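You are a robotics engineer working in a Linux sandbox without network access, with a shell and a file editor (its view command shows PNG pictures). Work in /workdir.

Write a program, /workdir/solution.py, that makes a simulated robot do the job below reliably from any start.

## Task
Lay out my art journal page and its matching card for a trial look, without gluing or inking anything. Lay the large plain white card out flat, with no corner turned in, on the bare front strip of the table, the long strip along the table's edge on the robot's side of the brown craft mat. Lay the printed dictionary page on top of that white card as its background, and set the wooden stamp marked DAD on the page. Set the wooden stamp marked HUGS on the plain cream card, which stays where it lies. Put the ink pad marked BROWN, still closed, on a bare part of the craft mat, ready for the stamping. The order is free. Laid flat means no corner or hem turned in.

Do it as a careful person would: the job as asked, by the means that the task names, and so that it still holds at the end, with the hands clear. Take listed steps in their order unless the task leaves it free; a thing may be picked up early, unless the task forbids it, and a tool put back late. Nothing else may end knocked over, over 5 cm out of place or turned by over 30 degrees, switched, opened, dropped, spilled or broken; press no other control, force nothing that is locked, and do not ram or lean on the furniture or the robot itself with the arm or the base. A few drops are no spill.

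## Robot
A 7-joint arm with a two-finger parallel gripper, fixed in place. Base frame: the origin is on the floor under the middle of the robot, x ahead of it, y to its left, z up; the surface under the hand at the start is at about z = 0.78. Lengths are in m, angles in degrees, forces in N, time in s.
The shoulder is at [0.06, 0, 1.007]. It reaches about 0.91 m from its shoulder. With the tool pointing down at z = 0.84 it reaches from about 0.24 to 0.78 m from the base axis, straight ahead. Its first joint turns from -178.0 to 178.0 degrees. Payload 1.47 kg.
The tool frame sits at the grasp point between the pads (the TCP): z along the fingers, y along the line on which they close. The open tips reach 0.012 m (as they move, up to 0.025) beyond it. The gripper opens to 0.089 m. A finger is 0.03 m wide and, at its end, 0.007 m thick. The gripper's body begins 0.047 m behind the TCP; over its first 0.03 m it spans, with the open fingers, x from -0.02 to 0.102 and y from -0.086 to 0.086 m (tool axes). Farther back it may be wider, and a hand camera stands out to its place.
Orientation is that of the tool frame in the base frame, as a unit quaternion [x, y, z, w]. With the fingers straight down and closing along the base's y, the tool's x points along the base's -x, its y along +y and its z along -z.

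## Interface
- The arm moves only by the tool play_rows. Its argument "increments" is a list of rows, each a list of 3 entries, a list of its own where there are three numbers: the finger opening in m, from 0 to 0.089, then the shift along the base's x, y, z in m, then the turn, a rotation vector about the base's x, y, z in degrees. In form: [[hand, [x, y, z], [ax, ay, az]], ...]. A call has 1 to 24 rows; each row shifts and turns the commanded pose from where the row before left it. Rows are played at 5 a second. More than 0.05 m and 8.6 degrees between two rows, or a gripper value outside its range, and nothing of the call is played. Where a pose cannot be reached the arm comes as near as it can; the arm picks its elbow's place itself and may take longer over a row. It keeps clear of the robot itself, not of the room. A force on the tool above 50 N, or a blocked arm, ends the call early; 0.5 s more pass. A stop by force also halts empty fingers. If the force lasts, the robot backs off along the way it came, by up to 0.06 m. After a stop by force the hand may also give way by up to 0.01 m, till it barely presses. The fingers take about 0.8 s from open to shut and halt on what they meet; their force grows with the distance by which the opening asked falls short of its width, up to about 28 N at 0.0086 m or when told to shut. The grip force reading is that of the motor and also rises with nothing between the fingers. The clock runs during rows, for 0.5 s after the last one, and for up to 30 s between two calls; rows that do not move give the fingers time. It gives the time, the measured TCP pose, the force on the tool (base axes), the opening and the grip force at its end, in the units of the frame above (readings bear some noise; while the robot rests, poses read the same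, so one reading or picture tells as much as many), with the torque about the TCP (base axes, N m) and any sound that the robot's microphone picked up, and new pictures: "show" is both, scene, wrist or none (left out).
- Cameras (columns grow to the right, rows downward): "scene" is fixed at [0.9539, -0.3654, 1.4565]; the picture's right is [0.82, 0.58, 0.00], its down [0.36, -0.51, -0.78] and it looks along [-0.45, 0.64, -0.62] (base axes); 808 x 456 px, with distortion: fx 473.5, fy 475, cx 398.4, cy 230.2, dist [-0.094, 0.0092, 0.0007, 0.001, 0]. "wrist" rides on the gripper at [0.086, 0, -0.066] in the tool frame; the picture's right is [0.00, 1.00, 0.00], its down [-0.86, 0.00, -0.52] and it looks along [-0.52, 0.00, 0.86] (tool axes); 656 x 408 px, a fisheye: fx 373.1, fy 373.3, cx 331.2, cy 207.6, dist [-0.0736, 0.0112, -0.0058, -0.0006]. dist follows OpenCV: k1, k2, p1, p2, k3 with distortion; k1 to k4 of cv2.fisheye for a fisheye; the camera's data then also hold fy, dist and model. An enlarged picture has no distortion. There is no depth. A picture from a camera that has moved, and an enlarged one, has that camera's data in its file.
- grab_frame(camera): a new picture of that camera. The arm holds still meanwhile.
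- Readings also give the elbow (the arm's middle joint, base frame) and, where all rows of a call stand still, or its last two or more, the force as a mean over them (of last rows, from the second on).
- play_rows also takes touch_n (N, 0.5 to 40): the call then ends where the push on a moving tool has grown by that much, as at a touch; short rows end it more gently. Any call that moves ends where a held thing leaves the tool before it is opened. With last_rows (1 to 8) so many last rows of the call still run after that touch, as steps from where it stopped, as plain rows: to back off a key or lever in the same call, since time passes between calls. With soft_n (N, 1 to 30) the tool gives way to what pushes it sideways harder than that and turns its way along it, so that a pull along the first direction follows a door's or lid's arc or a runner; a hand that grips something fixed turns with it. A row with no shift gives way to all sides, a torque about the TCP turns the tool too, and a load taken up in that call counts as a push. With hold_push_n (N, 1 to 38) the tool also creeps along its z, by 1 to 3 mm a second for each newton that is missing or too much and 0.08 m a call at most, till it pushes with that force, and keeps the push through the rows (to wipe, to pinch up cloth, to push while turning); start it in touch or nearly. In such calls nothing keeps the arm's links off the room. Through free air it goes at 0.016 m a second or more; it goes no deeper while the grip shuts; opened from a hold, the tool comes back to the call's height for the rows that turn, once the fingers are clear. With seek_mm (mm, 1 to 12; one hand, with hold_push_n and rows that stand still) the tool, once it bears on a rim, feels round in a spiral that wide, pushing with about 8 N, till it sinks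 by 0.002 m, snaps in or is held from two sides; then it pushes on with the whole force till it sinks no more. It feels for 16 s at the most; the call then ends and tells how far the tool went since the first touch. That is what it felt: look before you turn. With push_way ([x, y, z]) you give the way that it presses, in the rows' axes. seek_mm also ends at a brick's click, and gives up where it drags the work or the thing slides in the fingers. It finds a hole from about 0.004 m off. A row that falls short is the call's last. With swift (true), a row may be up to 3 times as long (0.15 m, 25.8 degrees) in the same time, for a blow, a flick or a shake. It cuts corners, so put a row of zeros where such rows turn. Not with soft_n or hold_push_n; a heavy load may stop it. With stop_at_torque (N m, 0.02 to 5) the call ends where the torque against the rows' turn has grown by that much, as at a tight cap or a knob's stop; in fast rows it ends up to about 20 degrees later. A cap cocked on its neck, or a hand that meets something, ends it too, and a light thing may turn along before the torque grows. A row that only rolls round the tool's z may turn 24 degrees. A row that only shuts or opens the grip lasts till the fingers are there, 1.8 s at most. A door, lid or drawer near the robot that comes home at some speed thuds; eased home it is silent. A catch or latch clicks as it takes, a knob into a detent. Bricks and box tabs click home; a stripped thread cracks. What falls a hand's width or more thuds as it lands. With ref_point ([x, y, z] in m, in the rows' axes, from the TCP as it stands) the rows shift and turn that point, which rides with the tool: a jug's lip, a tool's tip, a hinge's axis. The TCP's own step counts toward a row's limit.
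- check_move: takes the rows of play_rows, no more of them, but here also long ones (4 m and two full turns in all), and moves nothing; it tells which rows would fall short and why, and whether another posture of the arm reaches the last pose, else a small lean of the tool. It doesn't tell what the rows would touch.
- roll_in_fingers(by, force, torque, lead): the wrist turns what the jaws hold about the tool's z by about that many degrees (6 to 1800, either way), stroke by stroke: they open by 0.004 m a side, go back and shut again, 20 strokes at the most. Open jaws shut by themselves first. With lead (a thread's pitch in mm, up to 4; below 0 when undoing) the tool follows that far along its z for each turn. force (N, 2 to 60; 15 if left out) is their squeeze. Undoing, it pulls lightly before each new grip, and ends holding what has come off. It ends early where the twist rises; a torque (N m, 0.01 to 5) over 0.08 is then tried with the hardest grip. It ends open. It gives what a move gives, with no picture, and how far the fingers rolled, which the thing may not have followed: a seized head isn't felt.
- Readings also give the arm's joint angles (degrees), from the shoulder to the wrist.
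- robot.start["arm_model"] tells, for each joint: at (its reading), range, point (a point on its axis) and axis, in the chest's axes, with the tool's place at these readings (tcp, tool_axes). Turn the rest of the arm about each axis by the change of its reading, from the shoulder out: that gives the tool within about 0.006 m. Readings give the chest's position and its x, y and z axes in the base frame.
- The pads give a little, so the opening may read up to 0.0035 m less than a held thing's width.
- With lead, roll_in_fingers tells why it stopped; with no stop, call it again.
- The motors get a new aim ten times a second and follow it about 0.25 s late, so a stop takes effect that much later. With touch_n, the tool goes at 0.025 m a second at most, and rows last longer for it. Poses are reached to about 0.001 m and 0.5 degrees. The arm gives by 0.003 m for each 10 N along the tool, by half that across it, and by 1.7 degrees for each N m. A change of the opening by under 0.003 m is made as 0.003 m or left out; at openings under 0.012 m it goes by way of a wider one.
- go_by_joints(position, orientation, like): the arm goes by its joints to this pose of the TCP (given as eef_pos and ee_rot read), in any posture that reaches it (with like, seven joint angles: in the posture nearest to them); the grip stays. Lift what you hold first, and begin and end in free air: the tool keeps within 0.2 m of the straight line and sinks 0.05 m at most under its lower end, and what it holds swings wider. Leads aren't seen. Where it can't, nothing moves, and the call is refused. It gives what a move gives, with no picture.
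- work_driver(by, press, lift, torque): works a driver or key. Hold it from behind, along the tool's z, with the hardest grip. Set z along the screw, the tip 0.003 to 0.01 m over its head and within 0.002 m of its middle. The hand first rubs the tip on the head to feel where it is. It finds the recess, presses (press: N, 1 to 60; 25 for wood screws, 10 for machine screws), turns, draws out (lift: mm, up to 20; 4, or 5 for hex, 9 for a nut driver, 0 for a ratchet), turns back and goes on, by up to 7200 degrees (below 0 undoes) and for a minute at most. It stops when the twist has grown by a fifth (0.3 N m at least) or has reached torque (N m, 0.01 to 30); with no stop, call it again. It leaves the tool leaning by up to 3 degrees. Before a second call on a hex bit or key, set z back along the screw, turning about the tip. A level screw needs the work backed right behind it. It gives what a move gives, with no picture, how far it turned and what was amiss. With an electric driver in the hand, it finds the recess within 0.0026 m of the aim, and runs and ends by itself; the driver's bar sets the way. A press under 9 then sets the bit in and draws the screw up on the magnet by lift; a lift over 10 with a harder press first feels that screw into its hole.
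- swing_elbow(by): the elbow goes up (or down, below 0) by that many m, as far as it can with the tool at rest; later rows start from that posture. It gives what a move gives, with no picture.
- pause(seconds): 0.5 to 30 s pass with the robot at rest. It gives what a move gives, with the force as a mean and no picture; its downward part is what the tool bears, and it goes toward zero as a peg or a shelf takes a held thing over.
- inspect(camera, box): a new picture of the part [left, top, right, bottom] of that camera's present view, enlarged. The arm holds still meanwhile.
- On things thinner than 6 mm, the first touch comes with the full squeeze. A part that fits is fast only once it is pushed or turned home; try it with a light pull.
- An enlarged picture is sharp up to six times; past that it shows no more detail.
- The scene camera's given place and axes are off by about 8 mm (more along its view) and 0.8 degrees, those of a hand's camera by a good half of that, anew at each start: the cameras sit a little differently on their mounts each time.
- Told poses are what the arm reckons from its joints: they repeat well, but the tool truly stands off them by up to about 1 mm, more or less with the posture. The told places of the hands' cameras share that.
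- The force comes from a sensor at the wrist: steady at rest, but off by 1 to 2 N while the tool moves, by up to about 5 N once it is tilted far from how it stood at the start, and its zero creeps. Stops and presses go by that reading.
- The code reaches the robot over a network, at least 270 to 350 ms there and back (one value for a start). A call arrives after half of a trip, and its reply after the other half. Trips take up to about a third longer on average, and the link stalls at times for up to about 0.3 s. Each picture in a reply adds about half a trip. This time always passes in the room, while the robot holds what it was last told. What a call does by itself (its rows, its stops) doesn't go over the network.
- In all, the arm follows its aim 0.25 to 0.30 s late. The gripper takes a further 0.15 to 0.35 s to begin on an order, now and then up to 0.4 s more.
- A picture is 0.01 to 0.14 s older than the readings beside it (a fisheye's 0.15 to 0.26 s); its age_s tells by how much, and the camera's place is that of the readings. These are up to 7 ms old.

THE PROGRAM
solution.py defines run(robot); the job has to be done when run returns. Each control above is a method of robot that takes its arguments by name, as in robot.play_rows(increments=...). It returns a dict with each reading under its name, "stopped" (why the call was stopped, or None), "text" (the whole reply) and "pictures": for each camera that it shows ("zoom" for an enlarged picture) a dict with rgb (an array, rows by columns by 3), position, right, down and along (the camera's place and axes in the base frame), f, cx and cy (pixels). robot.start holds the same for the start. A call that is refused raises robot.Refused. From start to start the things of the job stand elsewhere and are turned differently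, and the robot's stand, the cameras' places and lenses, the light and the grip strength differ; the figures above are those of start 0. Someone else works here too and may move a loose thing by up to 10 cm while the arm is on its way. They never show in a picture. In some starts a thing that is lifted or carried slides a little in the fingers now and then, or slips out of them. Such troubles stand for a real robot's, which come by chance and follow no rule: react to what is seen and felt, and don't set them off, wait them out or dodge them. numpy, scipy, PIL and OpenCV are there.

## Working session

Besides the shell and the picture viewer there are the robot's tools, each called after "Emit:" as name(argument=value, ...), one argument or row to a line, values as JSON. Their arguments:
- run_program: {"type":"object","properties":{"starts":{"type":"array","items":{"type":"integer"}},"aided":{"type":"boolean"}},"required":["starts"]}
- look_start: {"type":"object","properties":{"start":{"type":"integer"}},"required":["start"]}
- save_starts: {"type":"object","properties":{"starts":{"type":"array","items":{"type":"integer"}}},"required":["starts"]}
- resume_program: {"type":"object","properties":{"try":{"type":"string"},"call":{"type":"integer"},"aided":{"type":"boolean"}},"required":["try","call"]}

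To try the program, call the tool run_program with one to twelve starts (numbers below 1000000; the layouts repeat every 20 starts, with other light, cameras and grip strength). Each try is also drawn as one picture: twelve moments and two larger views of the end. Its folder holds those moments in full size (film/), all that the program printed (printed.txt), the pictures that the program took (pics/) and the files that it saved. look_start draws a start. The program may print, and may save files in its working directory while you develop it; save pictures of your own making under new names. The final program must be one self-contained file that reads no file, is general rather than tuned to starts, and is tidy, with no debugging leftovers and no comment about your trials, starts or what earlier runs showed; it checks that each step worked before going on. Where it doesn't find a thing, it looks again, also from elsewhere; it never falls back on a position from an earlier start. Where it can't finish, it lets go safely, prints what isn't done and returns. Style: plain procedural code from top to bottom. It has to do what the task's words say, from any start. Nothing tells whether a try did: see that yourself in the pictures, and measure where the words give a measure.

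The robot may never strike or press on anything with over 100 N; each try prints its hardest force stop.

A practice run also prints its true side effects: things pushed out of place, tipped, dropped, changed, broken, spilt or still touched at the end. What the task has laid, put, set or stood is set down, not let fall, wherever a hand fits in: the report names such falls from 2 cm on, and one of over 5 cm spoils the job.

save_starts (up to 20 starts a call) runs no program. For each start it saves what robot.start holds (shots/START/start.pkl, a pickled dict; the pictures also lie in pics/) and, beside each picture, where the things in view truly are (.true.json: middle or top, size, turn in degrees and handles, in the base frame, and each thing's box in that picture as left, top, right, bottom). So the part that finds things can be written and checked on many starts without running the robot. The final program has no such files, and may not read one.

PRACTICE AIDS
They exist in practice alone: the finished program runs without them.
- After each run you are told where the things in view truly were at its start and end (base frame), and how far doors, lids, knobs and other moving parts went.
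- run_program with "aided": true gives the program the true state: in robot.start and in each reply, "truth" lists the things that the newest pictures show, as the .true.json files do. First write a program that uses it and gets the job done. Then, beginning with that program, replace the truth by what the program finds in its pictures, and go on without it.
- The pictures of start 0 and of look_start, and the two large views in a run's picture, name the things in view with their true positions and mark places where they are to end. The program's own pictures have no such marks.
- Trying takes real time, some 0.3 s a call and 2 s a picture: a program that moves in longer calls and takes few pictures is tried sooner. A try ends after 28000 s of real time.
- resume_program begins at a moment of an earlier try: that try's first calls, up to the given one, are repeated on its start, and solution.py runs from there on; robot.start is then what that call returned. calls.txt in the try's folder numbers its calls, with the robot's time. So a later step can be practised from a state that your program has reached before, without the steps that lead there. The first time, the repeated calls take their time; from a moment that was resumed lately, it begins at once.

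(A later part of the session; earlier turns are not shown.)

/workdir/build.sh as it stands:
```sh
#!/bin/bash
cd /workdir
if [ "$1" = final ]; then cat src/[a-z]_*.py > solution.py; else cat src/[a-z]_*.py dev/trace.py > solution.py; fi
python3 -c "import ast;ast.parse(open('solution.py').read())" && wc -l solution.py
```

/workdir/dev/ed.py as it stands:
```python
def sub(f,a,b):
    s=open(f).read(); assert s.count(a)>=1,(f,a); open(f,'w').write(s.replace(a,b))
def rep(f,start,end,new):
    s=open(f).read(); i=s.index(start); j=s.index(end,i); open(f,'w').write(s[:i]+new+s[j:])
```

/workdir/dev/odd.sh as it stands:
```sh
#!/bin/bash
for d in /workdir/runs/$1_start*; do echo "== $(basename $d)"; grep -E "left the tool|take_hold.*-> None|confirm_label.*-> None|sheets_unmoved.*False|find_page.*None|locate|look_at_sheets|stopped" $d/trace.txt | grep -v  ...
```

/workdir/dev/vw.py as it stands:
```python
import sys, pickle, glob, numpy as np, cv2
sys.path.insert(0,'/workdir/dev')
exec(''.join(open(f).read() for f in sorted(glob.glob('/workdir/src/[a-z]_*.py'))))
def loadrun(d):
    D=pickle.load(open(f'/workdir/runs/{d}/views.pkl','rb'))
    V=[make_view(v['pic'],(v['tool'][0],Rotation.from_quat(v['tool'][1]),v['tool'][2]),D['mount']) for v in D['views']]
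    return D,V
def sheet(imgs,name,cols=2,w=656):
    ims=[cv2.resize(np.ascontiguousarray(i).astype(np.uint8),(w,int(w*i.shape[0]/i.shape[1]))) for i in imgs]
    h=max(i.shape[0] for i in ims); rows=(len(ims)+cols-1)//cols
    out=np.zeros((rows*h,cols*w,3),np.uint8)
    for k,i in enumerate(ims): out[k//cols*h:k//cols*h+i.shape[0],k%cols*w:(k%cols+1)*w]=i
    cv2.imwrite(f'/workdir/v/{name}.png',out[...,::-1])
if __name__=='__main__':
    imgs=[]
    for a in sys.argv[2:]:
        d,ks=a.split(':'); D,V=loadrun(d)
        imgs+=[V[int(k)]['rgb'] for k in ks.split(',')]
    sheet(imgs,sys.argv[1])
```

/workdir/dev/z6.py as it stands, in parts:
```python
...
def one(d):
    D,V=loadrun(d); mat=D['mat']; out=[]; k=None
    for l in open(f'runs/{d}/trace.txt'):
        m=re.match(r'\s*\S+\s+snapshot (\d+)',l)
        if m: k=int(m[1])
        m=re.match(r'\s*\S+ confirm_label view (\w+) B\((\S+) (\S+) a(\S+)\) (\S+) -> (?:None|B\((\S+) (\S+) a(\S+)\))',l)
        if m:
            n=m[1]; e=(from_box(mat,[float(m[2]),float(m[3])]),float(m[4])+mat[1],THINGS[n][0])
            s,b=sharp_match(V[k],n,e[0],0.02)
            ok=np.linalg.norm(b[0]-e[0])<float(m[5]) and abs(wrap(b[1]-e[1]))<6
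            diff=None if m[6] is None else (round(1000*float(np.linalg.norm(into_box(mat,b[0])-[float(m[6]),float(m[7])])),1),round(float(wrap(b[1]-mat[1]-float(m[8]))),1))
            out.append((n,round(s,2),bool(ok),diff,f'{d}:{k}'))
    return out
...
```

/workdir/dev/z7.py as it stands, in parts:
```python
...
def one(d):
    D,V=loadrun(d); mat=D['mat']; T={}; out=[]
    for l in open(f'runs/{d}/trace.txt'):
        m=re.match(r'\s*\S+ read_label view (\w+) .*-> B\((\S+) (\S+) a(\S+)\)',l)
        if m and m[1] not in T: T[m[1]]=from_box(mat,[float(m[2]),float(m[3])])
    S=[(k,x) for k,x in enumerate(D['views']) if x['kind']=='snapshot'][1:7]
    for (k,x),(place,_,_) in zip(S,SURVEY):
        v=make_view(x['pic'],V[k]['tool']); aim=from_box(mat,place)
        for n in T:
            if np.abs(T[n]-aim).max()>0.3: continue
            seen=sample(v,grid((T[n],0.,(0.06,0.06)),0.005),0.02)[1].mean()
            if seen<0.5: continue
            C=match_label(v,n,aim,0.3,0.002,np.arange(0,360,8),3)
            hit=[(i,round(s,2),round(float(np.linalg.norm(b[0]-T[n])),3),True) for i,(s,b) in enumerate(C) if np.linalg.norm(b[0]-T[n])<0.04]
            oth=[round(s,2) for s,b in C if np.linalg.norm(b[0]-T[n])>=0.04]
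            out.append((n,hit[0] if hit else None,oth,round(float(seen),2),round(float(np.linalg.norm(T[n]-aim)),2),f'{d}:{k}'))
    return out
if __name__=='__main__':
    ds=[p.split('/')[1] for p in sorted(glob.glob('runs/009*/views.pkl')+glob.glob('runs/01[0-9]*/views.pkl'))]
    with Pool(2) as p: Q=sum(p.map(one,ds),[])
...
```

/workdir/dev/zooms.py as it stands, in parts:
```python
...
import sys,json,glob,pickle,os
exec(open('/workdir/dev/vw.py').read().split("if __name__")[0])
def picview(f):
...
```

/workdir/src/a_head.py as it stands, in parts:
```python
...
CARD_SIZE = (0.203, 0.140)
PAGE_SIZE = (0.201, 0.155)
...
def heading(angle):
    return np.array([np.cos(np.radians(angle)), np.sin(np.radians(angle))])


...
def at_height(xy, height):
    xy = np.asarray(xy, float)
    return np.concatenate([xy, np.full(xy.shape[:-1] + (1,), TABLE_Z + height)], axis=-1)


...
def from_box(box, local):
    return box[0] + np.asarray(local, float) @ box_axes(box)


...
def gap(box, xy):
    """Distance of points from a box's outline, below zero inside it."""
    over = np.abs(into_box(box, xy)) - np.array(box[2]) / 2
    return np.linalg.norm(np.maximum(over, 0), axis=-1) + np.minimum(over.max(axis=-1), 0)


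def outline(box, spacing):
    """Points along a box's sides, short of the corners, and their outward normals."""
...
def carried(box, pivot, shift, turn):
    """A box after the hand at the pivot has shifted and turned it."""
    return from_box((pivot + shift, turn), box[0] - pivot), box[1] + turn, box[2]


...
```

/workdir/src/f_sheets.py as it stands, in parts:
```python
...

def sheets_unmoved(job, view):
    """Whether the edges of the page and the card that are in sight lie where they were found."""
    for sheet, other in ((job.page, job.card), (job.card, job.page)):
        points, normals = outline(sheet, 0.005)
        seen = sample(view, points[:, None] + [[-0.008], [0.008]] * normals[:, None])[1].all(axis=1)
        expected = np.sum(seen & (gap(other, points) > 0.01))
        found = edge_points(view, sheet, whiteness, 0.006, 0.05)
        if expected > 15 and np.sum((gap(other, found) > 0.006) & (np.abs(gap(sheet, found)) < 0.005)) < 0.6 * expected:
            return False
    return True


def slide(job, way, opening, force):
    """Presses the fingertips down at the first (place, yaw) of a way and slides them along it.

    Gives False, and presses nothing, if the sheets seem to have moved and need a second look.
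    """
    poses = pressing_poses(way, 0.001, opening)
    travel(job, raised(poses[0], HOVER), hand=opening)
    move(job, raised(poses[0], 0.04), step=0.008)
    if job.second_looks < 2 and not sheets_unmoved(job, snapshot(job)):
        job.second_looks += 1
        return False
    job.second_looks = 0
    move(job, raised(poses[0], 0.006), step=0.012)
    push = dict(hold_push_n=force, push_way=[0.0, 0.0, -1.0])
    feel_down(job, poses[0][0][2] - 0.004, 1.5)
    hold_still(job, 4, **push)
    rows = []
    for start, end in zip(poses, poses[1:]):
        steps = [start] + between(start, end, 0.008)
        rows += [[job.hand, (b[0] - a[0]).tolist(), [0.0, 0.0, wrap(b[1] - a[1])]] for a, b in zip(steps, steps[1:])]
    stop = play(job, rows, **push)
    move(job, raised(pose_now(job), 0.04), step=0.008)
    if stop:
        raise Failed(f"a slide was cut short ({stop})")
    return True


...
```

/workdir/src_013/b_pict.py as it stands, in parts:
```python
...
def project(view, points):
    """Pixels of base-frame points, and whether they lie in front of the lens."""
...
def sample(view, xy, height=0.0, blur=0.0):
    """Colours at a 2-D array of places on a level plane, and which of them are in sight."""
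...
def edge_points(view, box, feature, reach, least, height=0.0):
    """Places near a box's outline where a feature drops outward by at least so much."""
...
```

```bash
cd /workdir && dev/odd.sh 014 120 | grep -v look_at_sheets; grep -h "shut_lid" -B4 runs/014_start104/trace.txt | cut -c1-170 | head -30; for d in runs/014_start*; do grep -c close_up $d/trace.txt; done
```

```text
== 014_start102
 344.0 locate  BROWN -> B(-0.0075 -0.0702 a77.0) 
== 014_start104
 175.5 sheets_unmoved  view -> False 
 191.1 sheets_unmoved  view -> False 
 235.2 confirm_label view BROWN B(0.2477 -0.3578 a-144.0) 0.004 -> None 
 235.2 take_hold  BROWN (-0.0100 -0.0700) -> None o 0.0888
 239.6 locate  BROWN -> B(0.2982 -0.3931 a-143.0) 
 393.2 locate  BROWN -> B(-0.0081 -0.0693 a-92.0) 
== 014_start308
  54.4 confirm_label view BROWN B(0.1495 -0.2900 a42.9) 0.012 -> None 
  54.4 take_hold  BROWN (0.2800 -0.2997) -> None o 0.0888
  59.0 locate  BROWN -> B(0.0683 -0.2938 a52.9) 
== 014_start313
 352.7 locate  BROWN -> B(-0.0098 -0.0716 a-111.9) 
== 014_start332
 171.8     play 34 {} P(0.2579 -0.2880 h0.0617 y62 t-0) o 0.056 row 17: the held thing left the tool; the commanded pose
 175.2 confirm_label view BROWN B(0.2576 -0.2883 a-28.3) 0.012 -> None 
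 181.1 locate  BROWN -> B(0.3038 -0.3263 a-29.9) 
 213.9     play 28 {} P(0.1758 -0.2239 h0.0636 y-102 t-0) o 0.056 row 15: the held thing left the tool; the commanded po
 217.6 confirm_label view BROWN B(0.1751 -0.2231 a-11.8) 0.012 -> None 
 223.7 locate  BROWN -> B(0.2206 -0.2614 a-18.9) 
== 014_start338
 276.3     snapshot 55 P(-0.0088 -0.0700 h0.0881 y-2 t0) q [68.5, 31.5, -13.5, 91.4, 8.4, 57.8, 9.5]
 276.3 confirm_label view BROWN B(-0.0096 -0.0697 a-91.7) 0.012 -> B(-0.0096 -0.0697 a-92.0) 
 281.6     play 11 {'touch_n': 5.0} P(-0.0112 -0.0604 h0.0542 y13 t12) F [0.1, 0.0, -0.2] T [-0.01, 0.01, 0.01] o 0.0037 
 284.1     play 10 {'touch_n': 2.5} P(-0.0112 -0.0593 h0.0477 y13 t12) F [-0.1, 0.0, 0.2] T [-0.02, 0.0, 0.0] o 0.0044 stopped in row 8: the force on the tool changed by 
 285.6 shut_lid  -> None 
27
34
16
27
13
15
```

View /workdir/runs/014_start104/film.png

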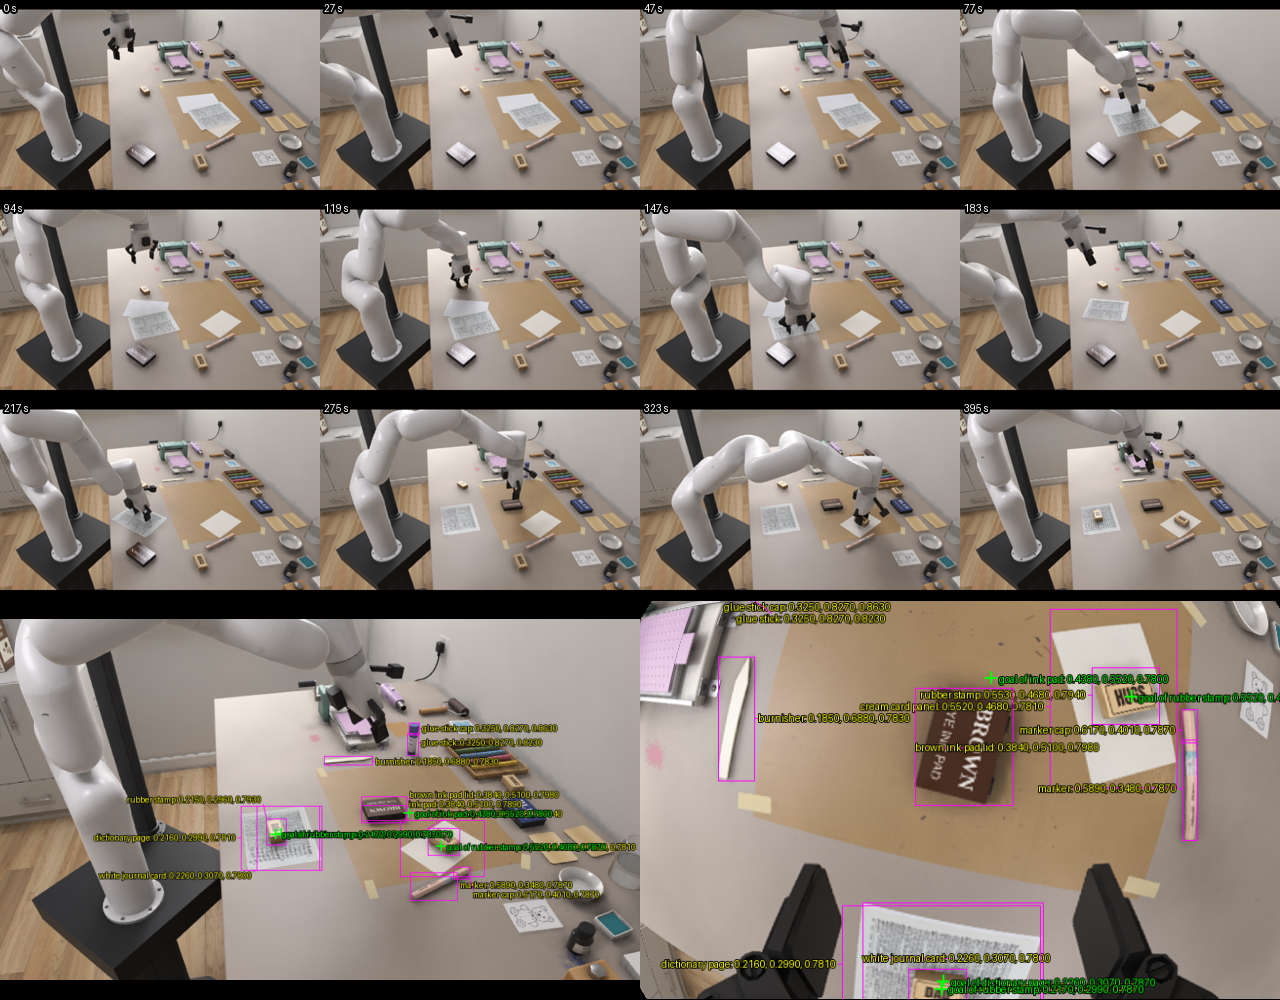

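```bash
cd /workdir && awk '$1>140 && $1<232' runs/014_start104/trace.txt | grep -v "close_up\|read_label\|find_\|lane_for" | sed 's/ q \[.*//; s/F \[.*\] o/o/' | cut -c1-190
```

```text
 141.5     go_by_joints [ 78 -19 -37 130   0  67 -98] [  29  -15    7  130   14   68 -110]
 141.5     right_elbow [ 88 -22 -45 130  -4  67 -95] [  29  -15    7  130   14   68 -110]
 144.9     snapshot 30 P(0.1356 -0.2737 h0.0649 y96 t12)
 144.9 sheets_unmoved  view -> True 
 149.2     play 8 {'touch_n': 1.5} P(0.1350 -0.2726 h0.0247 y95 t12) o 0.06 stopped in row 7: the force on the tool changed by as much as was asked; the commanded pose now lies
 150.9     play 4 {'hold_push_n': 3.0} P(0.1351 -0.2725 h0.0245 y95 t12) o 0.06 
 155.6     play 19 {'hold_push_n': 3.0} P(0.0215 -0.3118 h0.0246 y69 t11) o 0.06 
 157.8 slide  [[(0.1454 -0.2723) 140.6] [(0.0651 -0.3281) 114.2] [(0.0307 -0.3149) 114.2]] 0.06 3 -> True 
 163.3     right_elbow [ 25 -55  38 142  29  65   3] [ 74 -41   4 144 -11  58  37]
 164.4     snapshot 31 P(-0.0370 -0.3445 h0.2771 y-0 t22)
 164.4 look_at_sheets page B(-0.0379 -0.2904 a69.2) card B(-0.0421 -0.2888 a69.2) cream B(0.1411 0.0208 a117.4) unc 0.0010
 175.5     snapshot 37 P(-0.0516 -0.2824 h0.0621 y58 t12)
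 175.5 sheets_unmoved  view -> False 
 175.5 slide  [[(-0.0421 -0.2888) 103.7] [(0.0240 -0.3298) 103.7] [(0.0240 -0.3298) 34.43]] 0.07 5 -> False 
 180.8     snapshot 38 P(-0.0410 -0.3445 h0.2771 y-0 t22)
 180.8 look_at_sheets page B(-0.0376 -0.2906 a69.3) card B(-0.0418 -0.2890 a69.3) cream B(0.1411 0.0208 a117.4) unc 0.0010
 191.1     snapshot 43 P(-0.0508 -0.2831 h0.0618 y59 t12)
 191.1 sheets_unmoved  view -> False 
 191.1 slide  [[(-0.0418 -0.2890) 103.7] [(0.0240 -0.3298) 103.7] [(0.0240 -0.3298) 34.39]] 0.07 5 -> False 
 196.3     snapshot 44 P(-0.0401 -0.3446 h0.2763 y-0 t22)
 196.3 look_at_sheets page B(-0.0377 -0.2905 a69.3) card B(-0.0419 -0.2889 a69.3) cream B(0.1411 0.0208 a117.4) unc 0.0010
 210.0     play 8 {'touch_n': 1.5} P(-0.0518 -0.2830 h0.0227 y59 t13) o 0.0699 stopped in row 6: the force on the tool changed by as much as was asked; the commanded pose now lies
 211.7     play 4 {'hold_push_n': 5.0} P(-0.0519 -0.2824 h0.0225 y59 t13) o 0.0704 
 222.5     play 45 {'hold_push_n': 5.0} P(0.0239 -0.3174 h0.0226 y-10 t13) o 0.0704 
 224.6 slide  [[(-0.0419 -0.2889) 103.7] [(0.0240 -0.3298) 103.7] [(0.0240 -0.3298) 34.36]] 0.07 5 -> True 
 226.9     snapshot 48 P(0.0236 -0.3531 h0.2840 y0 t15)
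 226.9 look_at_sheets page B(0.0216 -0.3337 a0.2) card B(0.0246 -0.3451 a-0.1) cream B(0.1411 0.0208 a117.4) unc 0.0057
 226.9 plan_grip  BROWN (-0.0100 -0.0700) -> [P(0.2490 -0.3586 h0.0227 y-53 t0) P(-0.0100 -0.0700 h0.0227 y-17 t0) 0.068] 
```

```bash
cd /workdir && cat > dev/su.py <<'EOF'
exec(open('/workdir/dev/vw.py').read().split("if __name__")[0])
D,V=loadrun('014_start104'); mat=D['mat']
def B(u,v,a,size): return (from_box(mat,[u,v]),mat[1]+a,size)
page=B(-0.0379,-0.2904,69.2,PAGE_SIZE); card=B(-0.0421,-0.2888,69.2,CARD_SIZE)
v=V[37]; im=v['rgb'].copy()
for sheet_,other,col in ((page,card,(255,0,0)),(card,page,(0,0,255))):
    points,normals=outline(sheet_,0.005)
    seen = sample(v, points[:, None] + [[-0.008], [0.008]] * normals[:, None])[1].all(axis=1)
    expected = np.sum(seen & (gap(other, points) > 0.01))
    found = edge_points(v, sheet_, whiteness, 0.006, 0.05)
    print(expected, np.sum((gap(other, found) > 0.006) & (np.abs(gap(sheet_, found)) < 0.005)))
    for p in project(v,at_height(points,0))[0]: cv2.circle(im,tuple(p.astype(int)),1,col,-1)
    for p in project(v,at_height(found,0))[0]: cv2.circle(im,tuple(p.astype(int)),2,(0,200,0),1)
sheet([im,V[31]['rgb']],'m')
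EOF
python3 dev/su.py
```

```text
21 0
0 0
```

View /workdir/v/m.png

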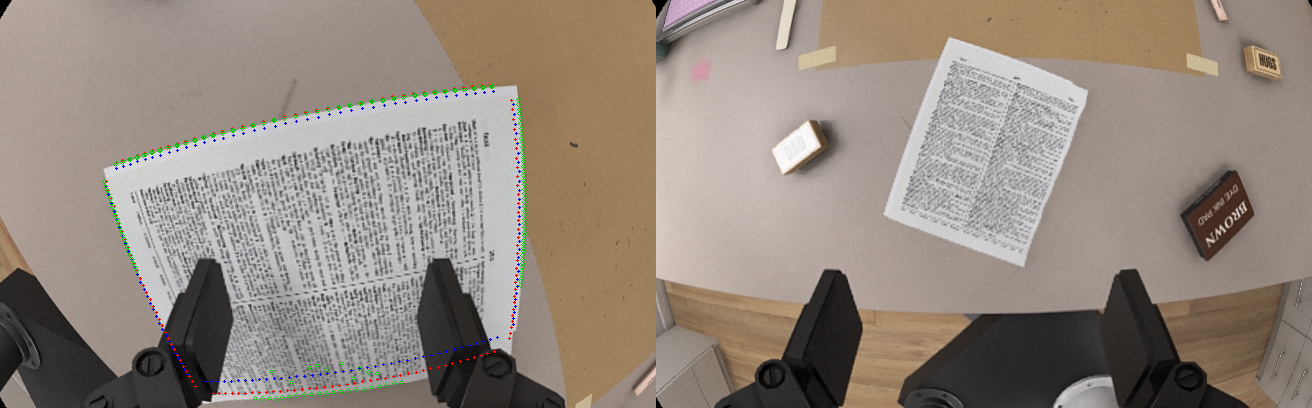

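```bash
cd /workdir && cat > dev/su.py <<'EOF'
exec(open('/workdir/dev/vw.py').read().split("if __name__")[0])
import re
def ratio(page,card,v,a,b,c,r):
    out=[1.0]
    for s,other in ((page,card),(card,page)):
        points,normals=outline(s,0.005)
        seen = sample(v, points[:, None] + [[-0.008], [0.008]] * normals[:, None])[1].all(axis=1)
        expected = np.sum(seen & (gap(other, points) > a))
        found = edge_points(v, s, whiteness, r, 0.05)
        if expected>15: out.append(np.sum((gap(other, found) > b) & (np.abs(gap(s, found)) < c))/expected)
    return min(out)
cases=[]
for d in sorted(glob.glob('runs/01[024]*/views.pkl')+glob.glob('runs/009*/views.pkl')):
    d=d.split('/')[1]; D,V=loadrun(d); mat=D['mat']
    for l in open(f'runs/{d}/trace.txt'):
        m=re.search(r'look_at_sheets page B\((\S+) (\S+) a(\S+)\) card B\((\S+) (\S+) a(\S+)\)',l)
        if m:
            x=list(map(float,m.groups())); page=(from_box(mat,x[:2]),mat[1]+x[2],PAGE_SIZE); card=(from_box(mat,x[3:5]),mat[1]+x[5],CARD_SIZE)
        m=re.search(r'snapshot (\d+)',l)
        if m: k=int(m[1])
        if 'sheets_unmoved' in l: cases.append((d,k,page,card,V[k]))
print(len(cases))
rng=np.random.default_rng(0)
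for par in ((0.01,0.006,0.005,0.006),(0.0,-0.003,0.005,0.006),(0.0,-0.003,0.006,0.007),(0.002,-0.002,0.006,0.007)):
    P=sorted((round(ratio(p,c,v,*par),2),d[4:],k) for d,k,p,c,v in cases)
    N=[]
    for d,k,p,c,v in cases:
        s=np.append(heading(rng.uniform(0,360))*rng.uniform(0.02,0.08),rng.uniform(-8,8))
        N.append(ratio(carried(p,p[0],s[:2],s[2]),carried(c,p[0],s[:2],s[2]),v,*par))
    print(par,P[:5],'moved: passing',np.mean(np.array(N)>=0.6).round(2))
EOF
python3 dev/su.py
```

```text
110
(0.01, 0.006, 0.005, 0.006) [(np.float64(0.0), 'start104', 37), (np.float64(0.1), 'start104', 43), (np.float64(0.62), 'start114', 17), (np.float64(0.71), 'start12', 21), (np.float64(0.71), 'start205', 16)] moved: passing 0.25
(0.0, -0.003, 0.005, 0.006) [(np.float64(0.72), 'start205', 16), (np.float64(0.75), 'start8', 25), (np.float64(0.76), 'start203', 24), (np.float64(0.76), 'start5', 16), (np.float64(0.77), 'start212', 15)] moved: passing 0.14
(0.0, -0.003, 0.006, 0.007) [(np.float64(0.7), 'start205', 16), (np.float64(0.73), 'start5', 16), (np.float64(0.74), 'start8', 25), (np.float64(0.76), 'start202', 21), (np.float64(0.76), 'start203', 24)] moved: passing 0.13
(0.002, -0.002, 0.006, 0.007) [(np.float64(0.71), 'start205', 16), (np.float64(0.74), 'start5', 16), (np.float64(0.75), 'start8', 25), (np.float64(0.77), 'start202', 21), (np.float64(0.77), 'start203', 24)] moved: passing 0.13
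```

```bash
cd /workdir && cat > /tmp/e3.py <<'EOF'
exec(open('dev/ed.py').read())
f='src/f_sheets.py'
rep(f,'def sheets_unmoved','def slide(','''def sheets_unmoved(job, view):
    """Whether the outline of the page and the card, as far as it is in sight, lies where they were found."""
    for sheet, other in ((job.page, job.card), (job.card, job.page)):
        points, normals = outline(sheet, 0.005)
        seen = sample(view, points[:, None] + [[-0.008], [0.008]] * normals[:, None])[1].all(axis=1)
        expected = np.sum(seen & (gap(other, points) > 0))
        edges = edge_points(view, sheet, whiteness, 0.007, 0.05)
        found = np.sum((gap(other, edges) > -0.003) & (np.abs(gap(sheet, edges)) < 0.006))
        if expected > 15 and found < 0.6 * expected:
            return False
    return True


''')
EOF
python3 /tmp/e3.py && ./build.sh
```

```text
1316 solution.py
```

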